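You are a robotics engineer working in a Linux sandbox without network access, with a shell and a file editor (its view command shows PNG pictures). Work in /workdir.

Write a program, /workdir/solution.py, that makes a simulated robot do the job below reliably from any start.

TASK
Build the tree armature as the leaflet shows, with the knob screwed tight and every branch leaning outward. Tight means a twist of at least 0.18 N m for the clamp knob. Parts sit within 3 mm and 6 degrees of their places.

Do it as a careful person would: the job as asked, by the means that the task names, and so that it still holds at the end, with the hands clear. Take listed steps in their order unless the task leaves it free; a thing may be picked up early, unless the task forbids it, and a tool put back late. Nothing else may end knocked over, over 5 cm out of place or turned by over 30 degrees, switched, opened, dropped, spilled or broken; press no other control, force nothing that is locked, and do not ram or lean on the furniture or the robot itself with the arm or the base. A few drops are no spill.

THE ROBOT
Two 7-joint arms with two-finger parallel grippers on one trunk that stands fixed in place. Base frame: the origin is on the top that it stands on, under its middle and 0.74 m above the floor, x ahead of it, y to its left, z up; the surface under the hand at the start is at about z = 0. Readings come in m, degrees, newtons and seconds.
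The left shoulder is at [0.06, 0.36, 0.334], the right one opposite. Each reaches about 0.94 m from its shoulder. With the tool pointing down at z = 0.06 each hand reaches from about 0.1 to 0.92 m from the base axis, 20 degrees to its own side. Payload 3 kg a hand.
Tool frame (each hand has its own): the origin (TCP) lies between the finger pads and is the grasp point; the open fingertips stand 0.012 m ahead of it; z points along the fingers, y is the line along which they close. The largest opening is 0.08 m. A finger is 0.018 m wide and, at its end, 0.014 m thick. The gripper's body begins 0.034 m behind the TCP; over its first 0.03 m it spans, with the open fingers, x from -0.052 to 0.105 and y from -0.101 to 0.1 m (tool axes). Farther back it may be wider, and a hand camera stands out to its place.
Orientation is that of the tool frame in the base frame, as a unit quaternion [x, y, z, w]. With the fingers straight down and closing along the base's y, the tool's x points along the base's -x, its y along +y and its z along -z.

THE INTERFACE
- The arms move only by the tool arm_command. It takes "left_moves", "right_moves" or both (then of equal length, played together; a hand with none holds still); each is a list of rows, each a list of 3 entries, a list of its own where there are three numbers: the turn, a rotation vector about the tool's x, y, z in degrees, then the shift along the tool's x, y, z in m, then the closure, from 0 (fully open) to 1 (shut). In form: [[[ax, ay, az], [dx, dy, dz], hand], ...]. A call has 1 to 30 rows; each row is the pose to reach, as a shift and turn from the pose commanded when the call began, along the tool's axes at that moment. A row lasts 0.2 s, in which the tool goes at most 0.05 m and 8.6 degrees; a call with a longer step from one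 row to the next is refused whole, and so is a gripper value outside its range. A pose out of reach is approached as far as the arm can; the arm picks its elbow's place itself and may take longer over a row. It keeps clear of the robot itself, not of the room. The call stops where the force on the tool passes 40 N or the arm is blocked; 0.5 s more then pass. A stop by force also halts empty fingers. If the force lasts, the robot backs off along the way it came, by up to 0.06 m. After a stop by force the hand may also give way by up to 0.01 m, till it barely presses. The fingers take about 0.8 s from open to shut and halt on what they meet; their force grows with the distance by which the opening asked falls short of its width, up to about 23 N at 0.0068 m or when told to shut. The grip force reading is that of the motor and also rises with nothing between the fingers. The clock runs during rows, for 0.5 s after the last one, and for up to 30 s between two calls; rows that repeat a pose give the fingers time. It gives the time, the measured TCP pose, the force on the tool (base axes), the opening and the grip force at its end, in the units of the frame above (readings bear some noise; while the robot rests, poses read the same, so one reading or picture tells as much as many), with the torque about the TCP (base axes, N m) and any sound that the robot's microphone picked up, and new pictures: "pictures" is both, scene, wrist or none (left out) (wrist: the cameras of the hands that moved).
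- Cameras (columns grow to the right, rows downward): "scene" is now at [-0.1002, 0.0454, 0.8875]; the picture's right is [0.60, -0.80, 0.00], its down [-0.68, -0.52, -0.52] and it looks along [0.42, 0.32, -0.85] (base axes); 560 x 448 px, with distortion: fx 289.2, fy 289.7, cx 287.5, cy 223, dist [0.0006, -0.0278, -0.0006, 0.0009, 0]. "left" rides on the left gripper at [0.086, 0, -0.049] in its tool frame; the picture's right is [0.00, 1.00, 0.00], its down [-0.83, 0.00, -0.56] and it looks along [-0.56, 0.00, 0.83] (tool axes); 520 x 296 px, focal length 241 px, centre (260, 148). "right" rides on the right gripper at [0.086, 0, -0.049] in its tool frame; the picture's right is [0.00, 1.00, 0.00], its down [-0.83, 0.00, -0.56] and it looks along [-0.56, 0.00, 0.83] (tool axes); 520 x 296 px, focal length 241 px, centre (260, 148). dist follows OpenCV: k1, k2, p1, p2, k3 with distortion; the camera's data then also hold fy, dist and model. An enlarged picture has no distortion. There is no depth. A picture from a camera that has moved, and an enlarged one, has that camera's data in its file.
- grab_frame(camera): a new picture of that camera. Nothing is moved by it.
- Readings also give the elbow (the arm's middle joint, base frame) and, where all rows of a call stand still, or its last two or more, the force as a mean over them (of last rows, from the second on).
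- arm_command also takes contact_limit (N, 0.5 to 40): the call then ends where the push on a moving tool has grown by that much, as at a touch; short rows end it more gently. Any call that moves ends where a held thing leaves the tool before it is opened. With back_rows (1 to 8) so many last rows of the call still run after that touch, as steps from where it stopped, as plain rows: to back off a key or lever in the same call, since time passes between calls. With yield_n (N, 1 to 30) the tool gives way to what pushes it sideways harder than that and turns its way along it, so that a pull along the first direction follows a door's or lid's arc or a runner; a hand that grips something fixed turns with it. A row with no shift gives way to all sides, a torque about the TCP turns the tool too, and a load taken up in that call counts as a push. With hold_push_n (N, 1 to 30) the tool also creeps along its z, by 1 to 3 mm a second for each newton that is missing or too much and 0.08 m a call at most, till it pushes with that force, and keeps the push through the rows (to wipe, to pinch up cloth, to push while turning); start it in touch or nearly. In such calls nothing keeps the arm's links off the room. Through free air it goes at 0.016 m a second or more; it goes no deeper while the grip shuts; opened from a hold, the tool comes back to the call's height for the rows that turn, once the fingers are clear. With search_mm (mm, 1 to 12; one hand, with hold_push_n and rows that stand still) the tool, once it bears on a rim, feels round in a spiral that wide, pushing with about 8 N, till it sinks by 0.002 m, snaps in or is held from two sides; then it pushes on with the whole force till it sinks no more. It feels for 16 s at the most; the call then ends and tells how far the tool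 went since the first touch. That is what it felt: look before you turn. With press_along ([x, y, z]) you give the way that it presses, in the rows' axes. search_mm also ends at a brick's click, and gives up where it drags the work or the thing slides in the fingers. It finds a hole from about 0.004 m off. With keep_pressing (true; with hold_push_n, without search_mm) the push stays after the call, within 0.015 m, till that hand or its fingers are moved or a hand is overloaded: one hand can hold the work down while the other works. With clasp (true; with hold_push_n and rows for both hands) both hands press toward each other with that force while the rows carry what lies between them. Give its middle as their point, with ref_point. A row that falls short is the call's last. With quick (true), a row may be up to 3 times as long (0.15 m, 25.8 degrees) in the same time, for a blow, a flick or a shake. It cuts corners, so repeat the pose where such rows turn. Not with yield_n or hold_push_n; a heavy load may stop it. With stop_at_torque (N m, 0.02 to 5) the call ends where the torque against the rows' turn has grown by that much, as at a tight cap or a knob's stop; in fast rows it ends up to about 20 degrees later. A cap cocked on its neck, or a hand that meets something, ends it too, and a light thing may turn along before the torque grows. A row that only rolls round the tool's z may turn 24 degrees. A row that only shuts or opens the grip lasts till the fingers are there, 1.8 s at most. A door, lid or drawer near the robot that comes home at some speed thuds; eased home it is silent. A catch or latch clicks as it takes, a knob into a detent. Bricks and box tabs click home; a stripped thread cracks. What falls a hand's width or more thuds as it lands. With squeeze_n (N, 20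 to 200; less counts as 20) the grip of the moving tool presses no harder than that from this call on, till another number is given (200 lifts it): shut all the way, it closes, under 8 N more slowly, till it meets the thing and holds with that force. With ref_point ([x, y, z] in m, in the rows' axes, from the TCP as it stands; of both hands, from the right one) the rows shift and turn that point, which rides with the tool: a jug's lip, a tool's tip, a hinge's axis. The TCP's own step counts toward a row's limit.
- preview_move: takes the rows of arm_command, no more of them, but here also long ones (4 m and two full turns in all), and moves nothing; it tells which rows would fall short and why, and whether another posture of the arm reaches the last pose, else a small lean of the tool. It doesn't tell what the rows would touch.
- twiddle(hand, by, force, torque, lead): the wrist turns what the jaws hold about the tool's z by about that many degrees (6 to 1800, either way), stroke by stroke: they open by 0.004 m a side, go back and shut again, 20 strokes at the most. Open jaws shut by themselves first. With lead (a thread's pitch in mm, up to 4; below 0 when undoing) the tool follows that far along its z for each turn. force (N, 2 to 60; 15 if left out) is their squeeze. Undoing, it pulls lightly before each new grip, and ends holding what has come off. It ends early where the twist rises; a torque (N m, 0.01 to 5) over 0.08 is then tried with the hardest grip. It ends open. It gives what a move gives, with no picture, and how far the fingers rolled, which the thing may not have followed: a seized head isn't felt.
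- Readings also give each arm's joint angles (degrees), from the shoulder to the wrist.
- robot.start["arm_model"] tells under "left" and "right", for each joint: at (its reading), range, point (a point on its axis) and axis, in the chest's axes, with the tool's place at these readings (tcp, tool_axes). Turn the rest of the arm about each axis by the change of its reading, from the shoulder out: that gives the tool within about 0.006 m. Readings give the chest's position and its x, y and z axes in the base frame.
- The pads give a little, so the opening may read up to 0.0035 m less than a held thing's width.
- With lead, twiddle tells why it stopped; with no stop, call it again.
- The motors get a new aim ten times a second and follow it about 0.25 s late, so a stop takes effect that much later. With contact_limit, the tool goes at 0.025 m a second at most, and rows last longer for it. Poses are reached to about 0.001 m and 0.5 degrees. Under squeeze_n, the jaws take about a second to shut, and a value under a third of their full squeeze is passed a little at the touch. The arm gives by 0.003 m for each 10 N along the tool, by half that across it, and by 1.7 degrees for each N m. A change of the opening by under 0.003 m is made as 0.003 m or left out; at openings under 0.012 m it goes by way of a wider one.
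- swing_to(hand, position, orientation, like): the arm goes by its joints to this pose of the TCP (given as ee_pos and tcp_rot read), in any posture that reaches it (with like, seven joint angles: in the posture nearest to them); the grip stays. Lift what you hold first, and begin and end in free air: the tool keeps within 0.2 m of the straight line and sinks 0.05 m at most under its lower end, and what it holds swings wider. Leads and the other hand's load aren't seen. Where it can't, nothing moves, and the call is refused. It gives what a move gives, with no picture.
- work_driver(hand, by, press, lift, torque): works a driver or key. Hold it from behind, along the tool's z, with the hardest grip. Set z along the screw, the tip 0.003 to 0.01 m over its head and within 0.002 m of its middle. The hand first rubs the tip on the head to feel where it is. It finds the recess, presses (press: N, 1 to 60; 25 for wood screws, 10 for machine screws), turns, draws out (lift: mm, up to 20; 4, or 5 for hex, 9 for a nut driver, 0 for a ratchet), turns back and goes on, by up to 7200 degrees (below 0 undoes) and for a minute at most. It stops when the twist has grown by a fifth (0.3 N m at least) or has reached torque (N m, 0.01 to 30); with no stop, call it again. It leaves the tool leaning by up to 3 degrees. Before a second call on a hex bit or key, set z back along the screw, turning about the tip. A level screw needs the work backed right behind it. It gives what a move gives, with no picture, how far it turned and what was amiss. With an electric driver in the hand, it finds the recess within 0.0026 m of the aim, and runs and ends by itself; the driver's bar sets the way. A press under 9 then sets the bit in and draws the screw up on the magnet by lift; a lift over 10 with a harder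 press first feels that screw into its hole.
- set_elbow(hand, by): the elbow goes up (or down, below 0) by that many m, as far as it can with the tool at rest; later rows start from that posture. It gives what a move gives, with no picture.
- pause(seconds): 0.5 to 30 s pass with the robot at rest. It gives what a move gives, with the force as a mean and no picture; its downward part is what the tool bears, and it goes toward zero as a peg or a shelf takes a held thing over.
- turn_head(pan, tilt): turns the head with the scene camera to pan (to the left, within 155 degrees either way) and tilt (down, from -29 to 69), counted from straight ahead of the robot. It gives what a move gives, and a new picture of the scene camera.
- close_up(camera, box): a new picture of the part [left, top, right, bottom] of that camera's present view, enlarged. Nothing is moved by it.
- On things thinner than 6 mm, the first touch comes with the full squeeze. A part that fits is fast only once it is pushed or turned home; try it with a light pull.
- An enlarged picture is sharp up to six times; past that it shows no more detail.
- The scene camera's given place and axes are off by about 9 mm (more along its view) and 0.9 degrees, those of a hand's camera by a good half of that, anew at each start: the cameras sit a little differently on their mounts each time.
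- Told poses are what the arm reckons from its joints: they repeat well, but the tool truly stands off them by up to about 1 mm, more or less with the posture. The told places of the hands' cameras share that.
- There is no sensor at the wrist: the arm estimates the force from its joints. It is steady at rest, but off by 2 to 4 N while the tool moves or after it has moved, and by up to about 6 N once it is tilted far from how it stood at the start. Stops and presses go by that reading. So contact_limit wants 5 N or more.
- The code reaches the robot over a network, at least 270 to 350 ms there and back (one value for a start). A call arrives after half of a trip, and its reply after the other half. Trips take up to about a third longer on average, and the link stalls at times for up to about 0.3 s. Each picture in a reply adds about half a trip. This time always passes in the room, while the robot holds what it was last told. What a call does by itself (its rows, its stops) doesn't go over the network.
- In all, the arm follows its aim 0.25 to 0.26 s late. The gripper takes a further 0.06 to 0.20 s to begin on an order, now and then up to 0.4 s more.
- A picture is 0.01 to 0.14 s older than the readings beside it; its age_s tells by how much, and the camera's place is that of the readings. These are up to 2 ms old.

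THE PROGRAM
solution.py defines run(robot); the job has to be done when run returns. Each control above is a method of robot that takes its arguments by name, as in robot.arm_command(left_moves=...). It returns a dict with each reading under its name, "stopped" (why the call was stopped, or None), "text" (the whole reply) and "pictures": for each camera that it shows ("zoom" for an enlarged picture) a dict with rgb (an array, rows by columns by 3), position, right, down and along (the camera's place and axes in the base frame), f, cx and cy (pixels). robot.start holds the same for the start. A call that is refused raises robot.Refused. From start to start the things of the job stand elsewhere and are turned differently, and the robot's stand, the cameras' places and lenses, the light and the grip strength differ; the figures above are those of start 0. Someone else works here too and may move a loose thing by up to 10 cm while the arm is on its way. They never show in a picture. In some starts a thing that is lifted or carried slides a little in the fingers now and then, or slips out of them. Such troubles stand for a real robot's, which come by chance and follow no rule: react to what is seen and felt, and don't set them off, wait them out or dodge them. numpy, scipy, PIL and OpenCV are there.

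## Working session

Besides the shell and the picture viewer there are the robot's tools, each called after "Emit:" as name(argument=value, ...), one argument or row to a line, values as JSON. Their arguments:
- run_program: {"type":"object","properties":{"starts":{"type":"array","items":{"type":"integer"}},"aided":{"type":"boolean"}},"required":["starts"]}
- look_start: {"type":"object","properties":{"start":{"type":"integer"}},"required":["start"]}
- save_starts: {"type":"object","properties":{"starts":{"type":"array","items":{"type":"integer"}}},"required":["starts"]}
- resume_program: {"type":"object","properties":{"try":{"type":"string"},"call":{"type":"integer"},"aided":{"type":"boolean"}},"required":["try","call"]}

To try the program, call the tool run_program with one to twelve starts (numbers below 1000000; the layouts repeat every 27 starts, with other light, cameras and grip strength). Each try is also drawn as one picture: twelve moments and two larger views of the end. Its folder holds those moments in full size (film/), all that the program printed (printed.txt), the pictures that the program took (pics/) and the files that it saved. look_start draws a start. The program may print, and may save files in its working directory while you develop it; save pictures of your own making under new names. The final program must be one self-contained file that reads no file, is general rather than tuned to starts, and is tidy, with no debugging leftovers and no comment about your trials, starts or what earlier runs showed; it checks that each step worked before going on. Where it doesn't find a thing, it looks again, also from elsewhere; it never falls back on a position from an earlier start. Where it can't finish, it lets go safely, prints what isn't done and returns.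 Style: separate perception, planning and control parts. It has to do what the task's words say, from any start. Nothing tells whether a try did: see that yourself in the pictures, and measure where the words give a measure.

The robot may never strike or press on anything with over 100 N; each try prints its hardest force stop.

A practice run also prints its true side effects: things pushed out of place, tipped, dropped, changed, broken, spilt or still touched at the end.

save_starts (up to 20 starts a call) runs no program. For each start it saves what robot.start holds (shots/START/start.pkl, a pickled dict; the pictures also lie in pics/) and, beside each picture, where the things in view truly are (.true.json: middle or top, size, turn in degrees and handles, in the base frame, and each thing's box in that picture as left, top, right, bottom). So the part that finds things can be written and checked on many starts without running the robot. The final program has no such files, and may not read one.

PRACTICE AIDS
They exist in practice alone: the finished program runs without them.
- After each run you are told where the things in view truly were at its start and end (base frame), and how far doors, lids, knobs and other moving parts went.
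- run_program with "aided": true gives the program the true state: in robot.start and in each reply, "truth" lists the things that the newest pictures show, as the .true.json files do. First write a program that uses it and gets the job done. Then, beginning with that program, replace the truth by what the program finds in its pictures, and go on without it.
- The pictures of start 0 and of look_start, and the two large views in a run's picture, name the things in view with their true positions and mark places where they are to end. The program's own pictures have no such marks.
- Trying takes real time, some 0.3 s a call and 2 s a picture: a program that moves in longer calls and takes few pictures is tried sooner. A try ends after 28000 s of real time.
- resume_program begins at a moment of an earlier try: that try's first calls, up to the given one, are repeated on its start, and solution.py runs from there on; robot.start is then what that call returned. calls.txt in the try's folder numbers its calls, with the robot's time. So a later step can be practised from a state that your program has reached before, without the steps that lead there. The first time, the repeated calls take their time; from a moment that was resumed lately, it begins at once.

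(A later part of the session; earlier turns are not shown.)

```bash
cd /workdir; cat src/a_geometry.py src/b_models.py
```

```text
"""Builds the tree armature: post, rings, hubs, spacer, knob and branches.

Lengths are in mm and poses are 4 x 4 matrices in the base frame. The file has
six parts: geometry, models, perception, planning, control and the job itself.
"""
import functools
import itertools

import cv2
import numpy as np
from scipy.spatial.transform import Rotation

X, Y, Z = np.eye(3)


# ------------------------------------------------------------------ geometry

def first(pair):
    return pair[0]


def frame(position=(0, 0, 0), rotation=np.eye(3)):
    pose = np.zeros(np.shape(position)[:-1] + (4, 4)) + np.eye(4)
    pose[..., :3, :3], pose[..., :3, 3] = rotation, position
    return pose


def shift(x=0.0, y=0.0, z=0.0):
    return frame((x, y, z))


def turn(axis, degrees):
    return frame(rotation=spin(axis, np.radians(degrees)))


def spin(axis, angle):
    """Rotation matrices about one axis, for one angle or an array of them (radians)."""
    cross = np.cross(np.eye(3), axis)
    angle = np.asarray(angle)[..., None, None]
    return np.eye(3) + np.sin(angle) * cross + (1 - np.cos(angle)) * (cross @ cross)


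def inverse(pose):
    return np.linalg.inv(pose)


def apply(pose, points):
    return np.asarray(points) @ pose[:3, :3].T + pose[:3, 3]


def unit(vectors):
    return vectors / np.maximum(np.linalg.norm(vectors, axis=-1, keepdims=True), 1e-9)


def nudge(step):
    """The pose change for a shift (mm) and a rotation vector (degrees), or for several such rows."""
    return frame(step[..., :3], Rotation.from_rotvec(step[..., 3:], degrees=True).as_matrix())


def difference(start, goal):
    """Shift and rotation vector that lead from one pose to another, in the first one's axes."""
    change = inverse(start) @ goal
    return np.r_[change[:3, 3], Rotation.from_matrix(change[:3, :3]).as_rotvec(degrees=True)]


def distance(a, b):
    return np.linalg.norm(a[:3, 3] - b[:3, 3])


def raised(pose, height):
    return shift(z=height) @ pose


def heading(pose):
    return np.degrees(np.arctan2(pose[1, 0], pose[0, 0]))


def lean(pose):
    return np.degrees(np.arccos(np.clip(pose[2, 2], -1, 1)))


def pointing_down(x, y, z, yaw):
    """A tool pose with the fingers down and the camera towards the given direction."""
    return shift(x, y, z) @ turn(Z, yaw) @ turn(X, 180)


# -------------------------------------------------------------------- models

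def rectangle(length, width):
    return np.array([(1, 1), (-1, 1), (-1, -1), (1, -1)]) * (length / 2, width / 2)


def circle(diameter, count=36):
    angles = np.arange(count) * 2 * np.pi / count
    return np.c_[np.cos(angles), np.sin(angles)] * diameter / 2


def level(outline, z):
    return np.c_[outline, np.full(len(outline), z)]


class Shape:
    """Convex solids, and sample points along the edges that a camera can see.

    A row of `samples` holds a point, the edge's direction, the normals of the two faces
    that meet there and the point at which its visibility is tested. A smooth edge lies
    on a round wall and shows only where it is the outline. Each counts up to a range.
    """

    def __init__(self, spacing=2.5):
        self.spacing, self.range = spacing, np.inf
        self.samples, self.smooth, self.ranges = np.zeros((0, 5, 3)), np.zeros(0, bool), np.zeros(0)
        self.planes, self.first_planes, self.solids = np.zeros((0, 4)), [], []
        self.corners, self.middle, self.radius = np.zeros((0, 3)), np.zeros(3), 0.0

    def edge(self, a, b, one, other, smooth=False, offset=0):
        count = max(1, round(np.linalg.norm(b - a) / self.spacing) - 1)
        points = np.linspace(a, b, count + 2)[1:-1]
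        rows = np.stack(np.broadcast_arrays(points, unit(b - a), one, other, points + offset), 1)
        self.samples = np.concatenate([self.samples, rows])
        self.smooth, self.ranges = np.r_[self.smooth, [smooth] * count], np.r_[self.ranges, [self.range] * count]

    def prism(self, outline, low, high, place=np.eye(4), edges=('foot', 'wall', 'top'), solid=True):
        foot, top = apply(place, level(outline, low)), apply(place, level(outline, high))
        up = place[:3, 2]
        walls = unit(np.cross(np.roll(foot, -1, 0) - foot, up))
        for i in range(len(outline)):
            if 'foot' in edges:
                self.edge(foot[i - 1], foot[i], walls[i - 1], -up)
            if 'top' in edges:
                self.edge(top[i - 1], top[i], walls[i - 1], up)
            if 'wall' in edges:
                self.edge(foot[i], top[i], walls[i - 1], walls[i], smooth=len(outline) > 8)
        if solid:
            self.solid(foot, top)
        return self

    def solid(self, foot, top):
        up = unit(top[0] - foot[0])
        normals = np.vstack([unit(np.cross(np.roll(foot, -1, 0) - foot, up)), up, -up])
        self.first_planes.append(len(self.planes))
        self.planes = np.vstack([self.planes, np.c_[normals, (normals * np.vstack([foot, top[0], foot[0]])).sum(1)]])
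        self.solids.append(np.vstack([foot, top]))
        self.corners = np.vstack(self.solids)
        self.middle = (self.corners.min(0) + self.corners.max(0)) / 2
        self.radius = np.linalg.norm(self.corners - self.middle, axis=1).max()

    def join(self, other, place):
        samples = other.samples @ place[:3, :3].T
        samples[:, ::4] += place[:3, 3]
        self.samples = np.concatenate([self.samples, samples])
        self.smooth, self.ranges = np.r_[self.smooth, other.smooth], np.r_[self.ranges, other.ranges]
        for corners in other.solids:
            self.solid(*np.split(apply(place, corners), 2))

    def hole(self, mouth, z, bore=None, depth=0.0, up=Z):
        """The rim of a hole in the face at height z and, below it, the end of its chamfer."""
        rim = level(mouth, z)
        for i in range(len(rim)):
            self.edge(rim[i - 1], rim[i], up, up)
            if bore is not None:
                inner = level(bore, z - depth * up[2])
                self.edge(inner[i - 1], inner[i], up, up, offset=depth * up)
        return self

    def socket(self, outer, mouth, bore, low, high, at=(0, 0)):
        self.prism(rectangle(outer, outer) + at, low, high)
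        return self.hole(rectangle(mouth, mouth) + at, high, rectangle(bore, bore) + at, (mouth - bore) / 2)

    def gap(self, points):
        """About how far points lie outside the nearest solid."""
        heights = points @ self.planes[:, :3].T - self.planes[:, 3]
        return np.maximum.reduceat(heights, self.first_planes, axis=1).min(1)

    def hides(self, points, eye):
        """Which points are hidden from the eye by one of the solids."""
        inside = self.planes[:, 3] - 0.15 - points @ self.planes[:, :3].T
        slope = unit(eye - points) @ self.planes[:, :3].T
        reach = inside / np.where(np.abs(slope) < 1e-9, 1e-9, slope)
        enter = np.maximum.reduceat(np.where(slope < 0, reach, -np.inf), self.first_planes, axis=1)
        leave = np.minimum.reduceat(np.where(slope < 0, np.inf, reach), self.first_planes, axis=1)
        ahead = enter < np.linalg.norm(eye - points, axis=1)[:, None]
        return ((enter < leave) & (leave > 0.3) & ahead).any(1)

    def shown_to(self, eye):
        """Which of the edge samples an eye can see."""
        points, _, one, other, probes = np.moveaxis(self.samples, 1, 0)
        facing = [((eye - points) * normal).sum(1) > 0 for normal in (one, other)]
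        shown = np.where(self.smooth, facing[0] != facing[1], facing[0] | facing[1])
        shown &= np.linalg.norm(eye - points, axis=1) < self.ranges
        shown[shown] = ~self.hides(probes[shown], eye)
        return shown


class Kind:
    """A sort of thing: its shape, how it is spotted from above and how it is gripped.

    `inside` and `outside` are points that do and don't show its colour. It looks the same
    after a turn by `symmetry` degrees. `rests` are the turns in which it lies after a fall.
    """

    def __init__(self, shape, colour=None, inside=(), outside=(), symmetry=360, grips=(), rests=(np.eye(4),)):
        self.shape, self.colour, self.symmetry, self.grips = shape, colour, symmetry, grips
        self.inside, self.outside = np.array(inside, float), np.array(outside, float)
        self.rests = [raised(rest, -apply(rest, shape.corners)[:, 2].min(initial=0)) for rest in rests]

    def resting(self, pose):
        """The pose of resting on the table that is nearest to a pose."""
        rests = [rest @ turn(Z, angle) for rest in self.rests for angle in range(0, 360, self.symmetry or 360)]
        rest = max(rests, key=lambda rest: rest[2, :3] @ pose[2, :3])
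        rest = turn(Z, heading(pose @ inverse(rest))) @ rest
        return shift(*(apply(pose, self.shape.middle) - apply(rest, self.shape.middle))[:2]) @ rest

    def settled(self, pose, tolerance=4):
        """The pose made exact if it is about one of resting on the table, else None."""
        rest, corners = self.resting(pose), self.shape.corners
        return rest if np.abs(apply(pose, corners) - apply(rest, corners)).max() < tolerance else None


class Grip:
    """A tool pose in a thing's frame, the thing's width there, the jaws' opening round it
    and a price for choosing it."""

    def __init__(self, pose, width, cost=0.0, opening=None):
        self.pose, self.width, self.cost = pose, width, cost
        self.opening = opening or min(2 * width, width + 18, 80)

    def variant(self, tilt, narrow):
        """The grip leaning about its closing line, with the fingertips no deeper than before."""
        lift = 12 * np.cos(np.radians(tilt)) + 9 * abs(np.sin(np.radians(tilt))) - 12
        cost = self.cost + (tilt / 22) ** 2 + (tilt < 0) + 2 * narrow
        return Grip(self.pose @ shift(z=-lift) @ turn(Y, tilt), self.width, cost, narrow and self.width + 7)


def grips_round(z, width, step, first=0, cost=0.0):
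    return [Grip(pointing_down(0, 0, z, yaw), width, cost) for yaw in range(first, 360, step)]


def side_grips(place, width, cost=0.0):
    """Grips for a square rod that has fallen over, from each of its sides."""
    return [Grip(place @ turn(Z, side) @ frame((0, 14 + extra - width / 2, 0), np.c_[-Z, X, -Y]),
                 width, 3.5 + cost + extra, width + 13) for side in range(0, 360, 90) for extra in (0, 2)]


def square_ring(side):
    corners = rectangle(side, side)
    return np.vstack([corners, (corners + np.roll(corners, 1, 0)) / 2])


def make_board():
    shape = Shape(7).prism(rectangle(169.4, 169.4), 0, 20).prism(rectangle(90, 90), 20, 24, edges=('top',))
    shape.spacing = 2.5
    shape.socket(25.6, 19.6, 16.3, 24, 45)
    inside = np.vstack([square_ring(110), square_ring(155)])
    outside = np.vstack([square_ring(70), square_ring(205)])
    return Kind(shape, 'wood', level(inside, 20), level(outside, 20), 90, grips_round(44, 25.6, 90))


def make_post():
    square = rectangle(15.7, 15.7)
    shape = Shape().prism(square, 0, 20.2).prism(rectangle(28, 28), 20.2, 24.2)
    shape.prism(circle(8, 12), 141.2, 152.8, edges=('wall', 'top'))
    shape.prism(square, 24.2, 141.2, edges=('top',))
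    shape.spacing = 5
    shape.prism(square, 24.2, 141.2, edges=('wall',), solid=False)
    grips = grips_round(125, 16, 90)
    for z, cost in ((105, 0), (125, 1), (65, 2)):
        grips += side_grips(shift(z=z), 16, cost)
    return Kind(shape, 'grey', np.outer(range(5, 140, 10), Z), symmetry=90, grips=grips, rests=[turn(Y, 93)])


def make_ring(diameter):
    shape = Shape().prism(circle(diameter), 1, 15, edges=('foot', 'wall')).hole(circle(diameter - 2), 16)
    shape.spacing = 1.5
    shape.hole(rectangle(19.2, 19.2), 16, rectangle(16.6, 16.6), 1.3)
    inside, outside = circle(diameter - 7, 16), np.vstack([circle(diameter + 10, 16), circle(4, 6)])
    return Kind(shape, 'brown', level(inside, 16), level(outside, 16), 90, grips_round(17, diameter, 30))


def make_hub(colour, count, radius, grips):
    shape = Shape().socket(26, 19.2, 16.6, 0, 20)
    inside = [square_ring(22)]
    for at in circle(2 * radius, count):
        shape.socket(18, 12.5, 10, 0, 20, at)
        arm = rectangle(radius - 22, 10) + (radius / 2 + 2, 0)
        shape.prism(arm, 0, 13.5, turn(Z, np.degrees(np.arctan2(at[1], at[0]))), ('top',) if count > 2 else ())
        inside += [square_ring(14) + at, [at * 0.55]]
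    inside = np.vstack(inside)
    around = np.vstack([circle(size, 24) for size in (44, 64, 84, 2 * radius + 36)])
    outside = around[np.abs(shape.gap(level(around, 10)) - 12) < 6]
    return Kind(shape, colour, level(inside, 18), level(outside, 18), 360 // count, grips)


def make_spacer():
    shape = Shape().socket(24, 19.2, 16.6, 0, 30)
    shape.hole(rectangle(19.2, 19.2), 0, rectangle(16.6, 16.6), 1.3, -Z)
    inside = np.vstack([square_ring(18), square_ring(8)])
    grips = grips_round(24, 24, 90) + side_grips(shift(z=20), 24)
    return Kind(shape, 'dark', level(inside, 26), level(circle(46, 16), 26), 90, grips, [np.eye(4), turn(Y, 90)])


def make_knob():
    shape = Shape().prism(circle(22.5, 24), 0, 8, edges=('foot', 'wall')).prism(circle(30), 8, 20)
    shape.hole(circle(8, 16), 20)
    inside = np.vstack([circle(23, 12), circle(10, 4)])
    return Kind(shape, 'dark', level(inside, 16), level(circle(44, 16), 16), 0, grips_round(19, 30, 30))


def make_branch(pieces, holds):
    """A square rod that bends towards +x; a piece is its length and its angle from upright.

    Standing, it is gripped from above at a hold (x, z and the camera's side); lying, from the side that is up.
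    """
    shape, start, inside = Shape(), np.zeros(3), []
    grips = [Grip(pointing_down(x, 0, z, yaw), 9, 0 if yaw else 2) for x, z, yaw in holds]
    for i, (length, angle) in enumerate(pieces):
        place = frame(start) @ turn(Y, angle)
        shape.spacing = 1.3
        shape.prism(rectangle(9, 9), 0, length, place, ('foot',) * (i == 0) + ('top',) * (i == len(pieces) - 1))
        shape.spacing = 3
        shape.prism(rectangle(9, 9), 0, length, place, ('wall',), solid=False)
        start = apply(place, length * Z)
        inside += [apply(place, share * length * Z) for share in (0.1, 0.3, 0.5, 0.7, 0.9)]
        grips += side_grips(place @ shift(z=length - 17), 9, 0 if i else 2)
    shape.spacing, shape.range = 1, 170
    shape.prism(rectangle(9, 9), 0, 1, edges=('foot',), solid=False)
    return Kind(shape, 'grey', inside, grips=grips, rests=[turn(X, 90), turn(X, -90)])


def make_holder():
    shape = Shape(7).prism(rectangle(280, 73), 0, 22)
    along = np.arange(-130, 131, 20)
    inside = [(u, v) for u in along for v in (-28, 28)]
    outside = [(u, v) for u in along for v in (-50, 50)] + [(u, v) for u in (-152, 152) for v in range(-25, 26, 10)]
    return Kind(shape, 'brown', level(inside, 22), level(outside, 22), 180)


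def make_leaflet():
    """A sheet on a stand, facing -y. It is spotted by the boards that are printed on it."""
    sheet = shift(y=-96.5) @ turn(X, 63)
    shape = Shape(5)
    side = np.array([(-96.5, 0), (96.5, 0), (96.5, 200), (40, 268)])
    shape.prism(side, -210, 210, frame(rotation=np.c_[Y, Z, X]), edges=())
    shape.prism(rectangle(420, 297) + (0, 148.5), -1, 0, sheet, ('top',), solid=False)
    for patch in ([(112, 29), (188, 29), (188, 106), (112, 106)], [(5, 44), (59, 20), (97, 52), (48, 73)],
                  [(-198, 191), (-143, 169), (-102, 200), (-158, 222)]):
        shape.prism(np.array(patch), -1, 0, sheet, ('top',), solid=False)
    inside = {40: (-160, -70, -28, 25, 78, 122, 178), 92: (122, 135, 165, 178), 174: (-75, -22, 22, 78, 124, 172)}
    outside = {40: (-105, -3, 103, 198), 92: (-180, -120, -95, -5, 10, 95, 198), 174: (-195, -102, 0, 103, 195)}
    inside, outside = (apply(sheet, [(u, v, 0) for v in rows for u in rows[v]]) for rows in (inside, outside))
    return Kind(shape, 'wood', inside, outside)


def make_fingers(opening):
    """The two fingers in the tool's frame, a little oversize."""
    shape = Shape()
    for side in (1, -1):
        for width, thick, out, low, high in ((20, 16, 7.5, -13, 13), (24, 20, 16, -36, -10)):
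            shape.prism(rectangle(width, thick) + (0, side * (opening / 2 + out)), low, high, edges=())
    return shape


BOARD, HOLDER, LEAFLET, POST = make_board(), make_holder(), make_leaflet(), make_post()
RINGS = [make_ring(diameter) for diameter in (58, 48, 38)]
FOUR_WAY_HUB = make_hub('green', 4, 43, grips_round(18, 36.5, 90, 45))
TWO_WAY_HUB = make_hub('yellow', 2, 26, grips_round(18, 26, 180) + grips_round(18, 70, 180, 90, cost=2))
SPACER, KNOB = make_spacer(), make_knob()
LONG_BRANCH = make_branch([(43, 0), (45.5, 58), (39, 29)], holds=[(12, 50, 0), (49, 86, 180)])
SHORT_BRANCH = make_branch([(43, 0), (40.4, 40)], holds=[(10, 55, 0), (12, 57.5, 180)])


class Thing:
    """One thing. It rides with its carrier, if it has one. Its pose is None while unknown.

    `missed_at` are the poses in which it was missed since it was last gripped, `likely` those
    in which it may end if it slips, and `views` the pictures in which it was found again.
    """

    def __init__(self, name, kind, carrier=None, local=None):
        self.name, self.kind, self.shape = name, kind, kind.shape
        self.carrier, self.local = carrier, local
        self.missed_at, self.likely, self.views = [], [], []

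    @property
    def pose(self):
        if self.carrier is None:
            return self.local
        return None if self.carrier.pose is None else self.carrier.pose @ self.local

    @pose.setter
    def pose(self, pose):
        self.local = pose if self.carrier is None else inverse(self.carrier.pose) @ pose

    @property
    def middle(self):
        return apply(self.pose, self.shape.middle)

    @property
    def corners(self):
        return apply(self.pose, self.shape.corners)

    @property
    def root(self):
        """The thing on the table that this one stands on, or itself."""
        return self.carrier.root if isinstance(self.carrier, Thing) else self

    def rides_on(self, other):
        return self is other or (isinstance(self.carrier, Thing) and self.carrier.rides_on(other))

    def hand_to(self, carrier):
        pose, self.carrier = self.pose, carrier
        self.pose = pose

    def lose(self):
        if self.pose is not None:
            self.missed_at.append(self.pose)
            self.carrier = self.local = None

    def gap(self, points):
        return self.shape.gap(apply(inverse(self.pose), points))
```

```bash
cd /workdir; cat src/c_perception.py
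```

```text
# ---------------------------------------------------------------- perception

ON_TABLE = np.array([1, 1, 0, 0, 0, 1.0])
STANDING_SLACK = np.array([3, 3, 1, 0.1, 0.1, 3])
FALLEN_SLACK = np.array([8, 8, 12, 16, 16, 10.0])
SEATED_SLACK = np.array([0.7, 0.7, 0.8, 1.5, 1.5, 2.5])
POST_SLACK = np.array([0.4, 0.4, 0.4, 1.2, 1.2, 1.2])
HELD_SLACK = np.array([0.5, 0.8, 3, 0.7, 0.8, 2])
SURE = 0.55
MAP_CELL = 3
MAP_X, MAP_Y = np.meshgrid(np.arange(0, 750, MAP_CELL), np.arange(-300, 870, MAP_CELL))


def edge_maps(image):
    """Edge strength from 0 to 1, in one map for each of eight directions of the normal."""
    dx, dy = (cv2.Sobel(image, cv2.CV_32F, i, 1 - i, scale=1 / 8) for i in (1, 0))
    xx, xy, yy = (cv2.GaussianBlur(p.sum(2), (0, 0), 1) for p in (dx * dx, dx * dy, dy * dy))
    angles = np.arange(8, dtype=np.float32)[:, None, None] * np.pi / 4
    across = np.sqrt(np.maximum((xx - yy) * np.cos(angles) + 2 * xy * np.sin(angles), 0))
    return across / (across + 0.04 + 0.3 * np.sqrt(xx + yy))


def thin_edge_maps(image, grain):
    """Like edge_maps, but only one pixel wide, and with faint edges counting almost in full."""
    def moved(picture, offset):
        return cv2.warpAffine(picture, np.c_[np.eye(2), offset], picture.shape[1::-1])

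    gradient = np.stack([cv2.Sobel(image, cv2.CV_32F, i, 1 - i, scale=1 / 8) for i in (1, 0)], -1)
    maps = []
    for normal in circle(2, 16)[:8].astype(np.float32):
        along = normal[::-1] * np.float32((-1, 1))
        slope = sum(moved(gradient @ normal, step * along) for step in (-1.5, 0, 1.5)) / 3
        slope = np.linalg.norm(slope, axis=2)
        height = np.maximum(slope - grain - 0.7 * np.linalg.norm(gradient @ along, axis=2), 0)
        maps.append((slope >= np.maximum(moved(slope, normal), moved(slope, -normal))) * height / (height + 0.03))
    return np.array(maps, np.float32)


def edge_channel(normals):
    return np.round(np.arctan2(normals[..., 1], normals[..., 0]) / np.pi * 8).astype(int) % 8


class Camera:
    """A hand's camera: its pose on the tool, its lens, and the table's colour as it sees it."""

    def __init__(self, picture, tool):
        axes = Rotation.from_matrix(np.c_[picture['right'], picture['down'], picture['along']]).as_matrix()
        self.mount = inverse(tool) @ frame(1000 * np.array(picture['position']), axes)
        self.f, self.centre = picture['f'], np.array([picture['cx'], picture['cy']])
        self.size = np.array(picture['rgb'].shape[1::-1])
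        self.white = None

    def box(self, tool, points):
        """The part of the picture to enlarge so that it shows the points, or all of it."""
        middle, half = self.size / 2, self.size / 2
        if points is not None:
            local = apply(inverse(tool @ self.mount), points)
            pixels = np.clip(local[:, :2] / np.maximum(local[:, 2:], 1) * self.f + self.centre, 0, self.size)
            half = half * np.clip(((np.ptp(pixels, axis=0) + 30) / self.size).max(), 0.3, 1)
            middle = np.clip((pixels.min(0) + pixels.max(0)) / 2, half, self.size - half)
        return [int(round(value)) for value in (*(middle - half), *(middle + half))]


class View:
    """One picture, with the pose of the tool that carried the camera."""

    def __init__(self, picture, camera, tool, opening):
        self.camera, self.tool = camera, tool
        self.f, self.centre = picture['f'], np.array([picture['cx'], picture['cy']]) - 0.5
        self.image = cv2.GaussianBlur(np.log(picture['rgb'].astype(np.float32) + 10), (0, 0), 0.8)
        self.size = np.array(self.image.shape[1::-1])
        self.fingers = Thing('fingers', Kind(make_fingers(opening)), None, tool)
        self.grain = np.median(np.linalg.norm(np.diff(self.image, axis=1), axis=2))
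        self.edges = edge_maps(self.image)

    @property
    def pose(self):
        return self.tool @ self.camera.mount

    def thin_edges(self):
        return thin_edge_maps(self.image, self.grain)

    def project(self, points):
        local = apply(inverse(self.pose), points)
        return local[..., :2] / np.maximum(local[..., 2:], 1) * self.f + self.centre

    def covers(self, pixels, border=3):
        return ((pixels > border) & (pixels < self.size - 1 - border)).all(-1)

    def scale(self, point):
        """Pixels per mm at a point."""
        return self.f / max(apply(inverse(self.pose), point)[2], 30)

    def colour(self, name):
        """Where the picture shows a colour, judged against the table."""
        red, green, blue = np.moveaxis(self.image - self.camera.white, 2, 0)
        warm, yellow = red - green, green - blue
        if name == 'dark':
            around = cv2.morphologyEx(green, cv2.MORPH_CLOSE, np.ones((51, 51)))
            return (green < around - 0.5) & (green < -0.55) & (np.abs(warm) < 0.12) & (yellow < 0.1)
        return {'green': warm < -0.15,
                'grey': (np.abs(warm) < 0.1) & (np.abs(yellow) < 0.12),
                'yellow': (yellow > 0.42) & (warm > 0),
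                'brown': (warm > 0.13) & (yellow > 0.13) & (yellow < 2.2 * warm),
                'wood': (warm > 0.02) & (yellow > 0.09) & (yellow > 1.55 * warm) & (yellow < 0.5)}[name]

    def clear(self, things=(), height=0):
        """Where neither the fingers nor these things hide what lies at a height."""
        mask = np.ones(self.size[::-1], np.uint8)
        for thing in [self.fingers, *things]:
            for solid in thing.shape.solids:
                corners = apply(thing.pose, solid)
                if corners[:, 2].max() > height - 3:
                    pixels = self.project(np.maximum(corners, (-np.inf, -np.inf, height)))
                    hull = cv2.convexHull(np.clip(pixels, -3000, 3000).round().astype(np.int32))
                    cv2.fillConvexPoly(mask, hull, 0)
                    cv2.polylines(mask, [hull], True, 0, 24 if thing is self.fingers else 3)
        return mask

    def sample(self, picture, points):
        """A picture's values at a grid of points in the room."""
        return cv2.remap(picture.astype(np.float32), self.project(points).astype(np.float32), None, cv2.INTER_LINEAR)

    def weight(self, points, things):
        """How well the view shows a level grid of points: the steeper the better."""
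        steep = unit(self.pose[:3, 3] - points)[..., 2] ** 3
        return steep * self.sample(self.clear(things, points[0, 0, 2]), points)


def table_colour(views):
    return np.median(np.vstack([view.image[view.clear() > 0] for view in views]), axis=0)


def visible_samples(view, shape, pose, others):
    """The shape's edge samples that the view shows: their points and directions."""
    eye = view.pose[:3, 3]
    points, directions, _, _, probes = np.moveaxis(shape.samples, 1, 0)
    seen = shape.shown_to(apply(inverse(pose), eye)) & view.covers(view.project(apply(pose, points)))
    sight = apply(pose, shape.middle) - eye
    for thing in [view.fingers, *others]:
        nearest = eye + sight * np.clip((thing.middle - eye) @ sight / (sight @ sight), 0, 1)
        if np.linalg.norm(thing.middle - nearest) < thing.shape.radius + shape.radius:
            back = inverse(thing.pose)
            seen[seen] = ~thing.shape.hides(apply(back @ pose, probes[seen]), apply(back, eye))
    return points[seen], directions[seen]


def linearise(view, pose, samples, pivot):
    """Pixels and edge normals of samples, and how the pixels move with a nudge of the pivot."""
    points, directions = apply(pose, samples[0]), samples[1] @ pose[:3, :3].T
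    pixels = view.project(points)
    normals = unit(view.project(points + 0.1 * directions) - pixels)[:, ::-1] * (1, -1)
    axes, arms = pivot[:3, :3].T, points - pivot[:3, 3]
    moves = [*axes, *(np.radians(np.cross(axis, arms)) for axis in axes)]
    return pixels, normals, np.stack([(view.project(points + 0.01 * m) - pixels) / 0.01 for m in moves], -1)


def nearest_edges(view, pixels, normals, spread, length):
    """Offset (pixels) and strength of the likeliest edge of that length along each normal."""
    offsets = np.arange(-np.ceil(2.5 * spread) - 2, np.ceil(2.5 * spread) + 2.1, 0.5)
    profile = 0
    for side in np.linspace(-length / 2, length / 2, 5):
        at = (pixels + side * normals[:, ::-1] * (1, -1))[:, None] + offsets[:, None] * normals[:, None]
        profile = profile + cv2.remap(view.image, at.astype(np.float32), None, cv2.INTER_CUBIC,
                                      borderMode=cv2.BORDER_REPLICATE) / 5
    slope, offsets = np.linalg.norm(profile[:, 2:] - profile[:, :-2], axis=2), offsets[2:-2]
    before, here, after = slope[:, :-2], slope[:, 1:-1], slope[:, 2:]
    height = np.maximum(here - view.grain, 0)
    strength = ((here >= before) & (here > after)) * height / (height + 0.04)
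    best = np.arange(len(pixels)), (strength * np.exp(-0.5 * (offsets / spread) ** 2)).argmax(1)
    fine = 0.25 * (before - after)[best] / np.minimum((before - 2 * here + after)[best], -1e-9)
    return offsets[best[1]] + np.clip(fine, -0.3, 0.3), strength[best]


def edge_equations(view, pose, samples, pivot, spread):
    """Weighted linear equations for the nudge that lays the samples on the picture's edges."""
    pixels, normals, motion = linearise(view, pose, samples, pivot)
    scale = view.scale(apply(pose, samples[0].mean(0)))
    spread *= max(1, 0.25 * scale)
    offsets, strength = nearest_edges(view, pixels, normals, spread, max(4, 1.8 * scale))
    weight = strength / (1 + (offsets / spread) ** 2) / np.hypot(spread, 0.2 * scale)
    support = np.clip(4 * strength - 0.4, 0, 1) * (np.abs(offsets) < 0.8 + 0.15 * scale)
    return np.einsum('ni,nij->nj', normals, motion) * weight[:, None], offsets * weight, support


def coarse_search(view, pose, samples, pivot, slack):
    """The nudge, within the slack, that lays the most samples on edges of their direction."""
    every = 1 + len(samples[0]) // 160
    pixels, normals, motion = linearise(view, pose, (samples[0][::every], samples[1][::every]), pivot)
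    _, sizes, ways = np.linalg.svd((motion * slack).reshape(-1, 6) / np.sqrt(len(pixels)), full_matrices=False)
    cell = max(1.5, np.prod(5 * np.maximum(sizes[:3], 1)) ** (1 / 3) / 19)
    ticks = [np.arange(-int(2.5 * s / cell), int(2.5 * s / cell) + 1) * cell / max(s, 1e-6) for s in sizes[:3]]
    grid = np.stack(np.meshgrid(*ticks), -1).reshape(-1, 3)
    grid = grid[(grid ** 2).sum(1) < 7.5]
    steps = grid @ ways[:3] * slack
    moved = (pixels + (steps @ motion.reshape(-1, 6).T).reshape(len(steps), -1, 2)).round().astype(int)
    moved = np.clip(moved, 0, view.size - 1)
    maps = view.edges
    if cell > 2:
        maps = np.array([cv2.GaussianBlur(m, (0, 0), 0.4 * cell) for m in maps])
    scores = maps[edge_channel(normals), moved[..., 1], moved[..., 0]].mean(1) * (1 - 0.015 * (grid ** 2).sum(1))
    return steps[scores.argmax()], cell


class Match:
    """A fitted pose, the share of its edge samples that the picture bears out, and their number."""

    def __init__(self, pose, support=0.0, count=0):
        self.pose, self.support, self.count = pose, support, count


def fit(views, shape, guess, slack, others=(), pivot=None):
    """Fits a shape to pictures. The slack is the guess's likely error in the pivot's axes."""
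    pivot = frame(guess[:3, 3]) if pivot is None else pivot
    slack = np.maximum(slack, 1e-3)
    local, total = inverse(pivot) @ guess, np.zeros(6)
    for spread in (None, 2.0, 1.5, 1.2, 1.0, 1.0):
        moved = pivot @ nudge(total)
        if spread in (None, 2.0, 1.2):
            shown = {view: visible_samples(view, shape, moved @ local, others) for view in views}
            shown = {view: samples for view, samples in shown.items() if len(samples[0]) >= 12}
            if not shown:
                return Match(guess)
        if spread is None:
            best = max(shown, key=lambda view: len(shown[view][0]))
            total, cell = coarse_search(best, guess, shown[best], pivot, slack)
            continue
        equations = [edge_equations(view, moved @ local, samples, frame(moved[:3, 3], pivot[:3, :3]),
                                    max(spread, 0.6 * cell)) for view, samples in shown.items()]
        rows, offsets, support = map(np.concatenate, zip(*equations))
        cell /= 2
        total = total + np.linalg.solve(rows.T @ rows + np.diag(slack ** -2), rows.T @ offsets - total / slack ** 2)
    return Match(pivot @ nudge(total) @ local, support.mean(), len(offsets))


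def edge_scores(view, maps, shape, poses):
    """For each of many poses of a shape, the mean of the edge maps along its edges that face the camera."""
    chosen = np.random.default_rng(0).permutation(np.flatnonzero(np.isinf(shape.ranges)))[:120]
    points, directions, *normals, _ = np.moveaxis(shape.samples[chosen], 1, 0)
    local = inverse(view.pose) @ poses
    turns = local[:, :3, :3].transpose(0, 2, 1)
    points, directions = points @ turns + local[:, None, :3, 3], directions @ turns
    one, other = (np.einsum('psi,psi->ps', points, normal @ turns) < 0 for normal in normals)
    shown = np.where(shape.smooth[chosen], one != other, one | other)
    rays = points[..., :2] / np.maximum(points[..., 2:], 1)
    pixels = np.clip((rays * view.f + view.centre).round(), 0, view.size - 1).astype(int)
    channels = (edge_channel(directions[..., :2] - rays * directions[..., 2:]) + 4) % 8
    return (maps[channels, pixels[..., 1], pixels[..., 0]] * shown).sum(1) / (shown.sum(1) + 1)


def explore(views, shape, guess, others):
    """Searches all round a rough guess for the pose, however it leans, that lies best on the views' edges."""
    random, middle = np.random.default_rng(0), apply(guess, shape.middle)
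    masks = [view.clear(others, apply(guess, shape.corners)[:, 2].max() + 10) for view in views]
    steps = np.zeros((1, 6))
    for blur, reaches in ((2.5, (1, 0.6)), (1.8, (0.45, 0.3)), (1.2, (0.2, 0.14)), (0.7, (0.1, 0.06))):
        maps = []
        for view, mask in zip(views, masks):
            spread = max(0.7, blur * view.scale(middle))
            blurred = np.sqrt([spread * cv2.GaussianBlur(m, (0, 0), spread) for m in view.thin_edges])
            maps.append(np.where(mask, blurred, blurred.mean()))
        for reach in reaches:
            parent, one, other = steps[random.integers(len(steps), size=(3, 600))]
            children = parent + 0.4 * (one - other) + reach * FALLEN_SLACK * random.normal(size=parent.shape)
            steps = np.vstack([steps, children])
            poses = frame(middle) @ nudge(steps) @ frame(-middle) @ guess
            scores = sum(edge_scores(view, edges, shape, poses) for view, edges in zip(views, maps))
            steps = steps[np.argsort(-scores)[:40]]
    return poses[scores.argmax()]


def free_fits(views, kind, guess, others):
    """Fits of a part that may lie in any way: near a guess, all round it, and flat on the table."""
    def merit(view):
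        return len(visible_samples(view, shape, guess, others)[0]) * view.scale(apply(guess, shape.middle))

    def polish(pose, slack):
        return fit(views, shape, pose, slack, others, frame(apply(pose, shape.middle)))

    shape = kind.shape
    views = sorted(views, key=merit)[-4:]
    matches = [polish(pose, FALLEN_SLACK / 6) for pose in (guess, explore(views, shape, guess, others))]
    flat = kind.settled(matches[-1].pose, 12)
    return matches + ([] if flat is None else [polish(flat, ON_TABLE)])


def adjust(sightings, things):
    """Refines the cameras' mounts and the poses of things on the table, all together.

    A sighting is a view, a thing and its match in that view.
    """
    cameras = list(dict.fromkeys(view.camera for view, _, _ in sightings))
    unknowns = cameras + list(dict.fromkeys(thing for _, thing, _ in sightings))
    slack = np.concatenate([(5, 5, 5, 0.6, 0.6, 0.6) if u in cameras else 20 * ON_TABLE + 0.01 for u in unknowns])
    total = np.zeros(len(slack))
    seen = [inverse(view.pose) @ match.pose for view, _, match in sightings]
    samples = [visible_samples(view, thing.shape, match.pose, [t for t in things if t is not thing])
               for view, thing, match in sightings]
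    for spread in (None, None, 2.0, 1.5, 1.2, 1.0, 1.0):
        normal, right = np.diag(slack ** -2), -total / slack ** 2
        for (view, thing, _), local, points in zip(sightings, seen, samples):
            if spread is None:
                pixels, normals, motion = linearise(view, thing.pose, points, thing.pose)
                offsets = ((view.project(apply(view.pose @ local, points[0])) - pixels) * normals).sum(1) / 3
                rows = np.einsum('ni,nij->nj', normals, motion) / 3
            else:
                rows, offsets, _ = edge_equations(view, thing.pose, points, thing.pose, spread)
            between = inverse(thing.pose) @ view.pose
            carry = np.array([difference(np.eye(4), between @ nudge(-0.01 * e) @ inverse(between))
                              for e in np.eye(6)]).T / 0.01
            rows = np.hstack([rows @ carry, rows])
            at = np.concatenate([6 * unknowns.index(u) + np.arange(6) for u in (view.camera, thing)])
            normal[np.ix_(at, at)] += rows.T @ rows
            right[at] += rows.T @ offsets
        step = np.linalg.solve(normal, right)
        total += step
        for unknown, change in zip(unknowns, step.reshape(-1, 6)):
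            if unknown in cameras:
                unknown.mount = unknown.mount @ nudge(change)
            else:
                unknown.pose = unknown.pose @ nudge(change)


def top_view(views, colour, height, others):
    """A map of the table: which share of the views show the colour at that height."""
    points = np.dstack([MAP_X, MAP_Y, np.full(MAP_X.shape, height)])
    weights = np.array([view.weight(points, others) for view in views])
    return (weights * [view.sample(view.colour(colour), points) for view in views]).sum(0) / (weights.sum(0) + 0.02)


def peaks(found, count, least, apart):
    """The best of rows (score, x, y, yaw) that lie apart, as scores and poses."""
    poses = []
    while len(poses) < count and len(found) and found[:, 0].max() > least:
        score, x, y, yaw = found[found[:, 0].argmax()]
        poses.append((score, shift(x, y) @ turn(Z, yaw)))
        found = found[np.hypot(found[:, 1] - x, found[:, 2] - y) > apart]
    return poses


def spot(views, kind, others, count):
    """The likeliest poses of a kind of thing on the table, by its coloured pattern."""
    points = np.vstack([kind.inside, kind.outside])
    weights = np.r_[[1 / len(kind.inside)] * len(kind.inside), [-1 / len(kind.outside)] * len(kind.outside)]
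    heights, layer = np.unique(points[:, 2].round(), return_inverse=True)
    maps = np.array([top_view(views, kind.colour, height, others) for height in heights])
    size = np.linalg.norm(points[:, :2], axis=1).max()
    stride = 1 + int(size / 70)
    cells = stride * np.argwhere(maps[layer[0], ::stride, ::stride] > 0.3)
    found = []
    for yaw in np.arange(0, max(kind.symmetry, 1), min(15, 500 / size)):
        offsets = np.round(apply(turn(Z, yaw), points)[:, 1::-1] / MAP_CELL).astype(int)
        at = np.clip((cells - offsets[0])[:, None] + offsets, 0, np.array(MAP_X.shape) - 1)
        scores = maps[layer, at[..., 0], at[..., 1]] @ weights
        found.append(np.c_[scores, (cells - offsets[0])[:, ::-1] * MAP_CELL + (MAP_X[0, 0], MAP_Y[0, 0]),
                           np.full(len(cells), yaw)])
    return peaks(np.vstack(found), count, 0.25, 0.7 * size)


def outline_maps(views, height, others):
    """Maps of the edges on the table at a height, twice as fine as the colour maps."""
    xs, ys = (cv2.resize(grid.astype(np.float32), None, fx=2, fy=2) for grid in (MAP_X, MAP_Y))
    points = np.dstack([xs, ys, np.full(xs.shape, height)])
    weights = [cv2.erode(view.weight(points, others), np.ones((3, 3))) for view in views]
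    maps = sum(edge_maps(view.sample(view.image, points)) * weight for view, weight in zip(views, weights))
    return np.array([cv2.GaussianBlur(m, (0, 0), 0.8) for m in maps / (sum(weights) + 0.05)], np.float32)


def spot_outline(views, shape, rest, near, others):
    """The likeliest poses of a shape that lies in a given way, by its edges from above."""
    rest = shift(*-apply(rest, shape.middle)[:2]) @ rest
    samples = shape.samples[shape.shown_to(apply(inverse(rest), 2000 * Z))]
    samples = samples[::1 + len(samples) // 80]
    margin = int(2 * shape.radius / MAP_CELL) + 2
    maps = outline_maps(views, np.median(apply(rest, samples[:, 0])[:, 2]), others)
    maps, (rows, columns) = np.pad(maps, [(0, 0), (margin, margin), (margin, margin)]), MAP_X.shape
    yaws, scores = np.arange(0, 360, 5), []
    for yaw in yaws:
        pose = turn(Z, yaw) @ rest
        cells = np.round(2 * apply(pose, samples[:, 0])[:, :2] / MAP_CELL + 0.5).astype(int) + margin
        channels = edge_channel(np.cross(samples[:, 1] @ pose[:3, :3].T, Z))
        scores.append(sum(maps[channel, row::2, column::2][:rows, :columns]
                          for channel, (column, row) in zip(channels, cells)) / len(samples))
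    worth = np.max(scores, 0) / (1 + np.hypot(MAP_X - near[0], MAP_Y - near[1]) / 1000)
    found = np.dstack([worth, MAP_X, MAP_Y, yaws[np.argmax(scores, 0)]]).reshape(-1, 4)
    return [(score, pose @ rest) for score, pose in peaks(found, 2, 0.1, 12)]
```

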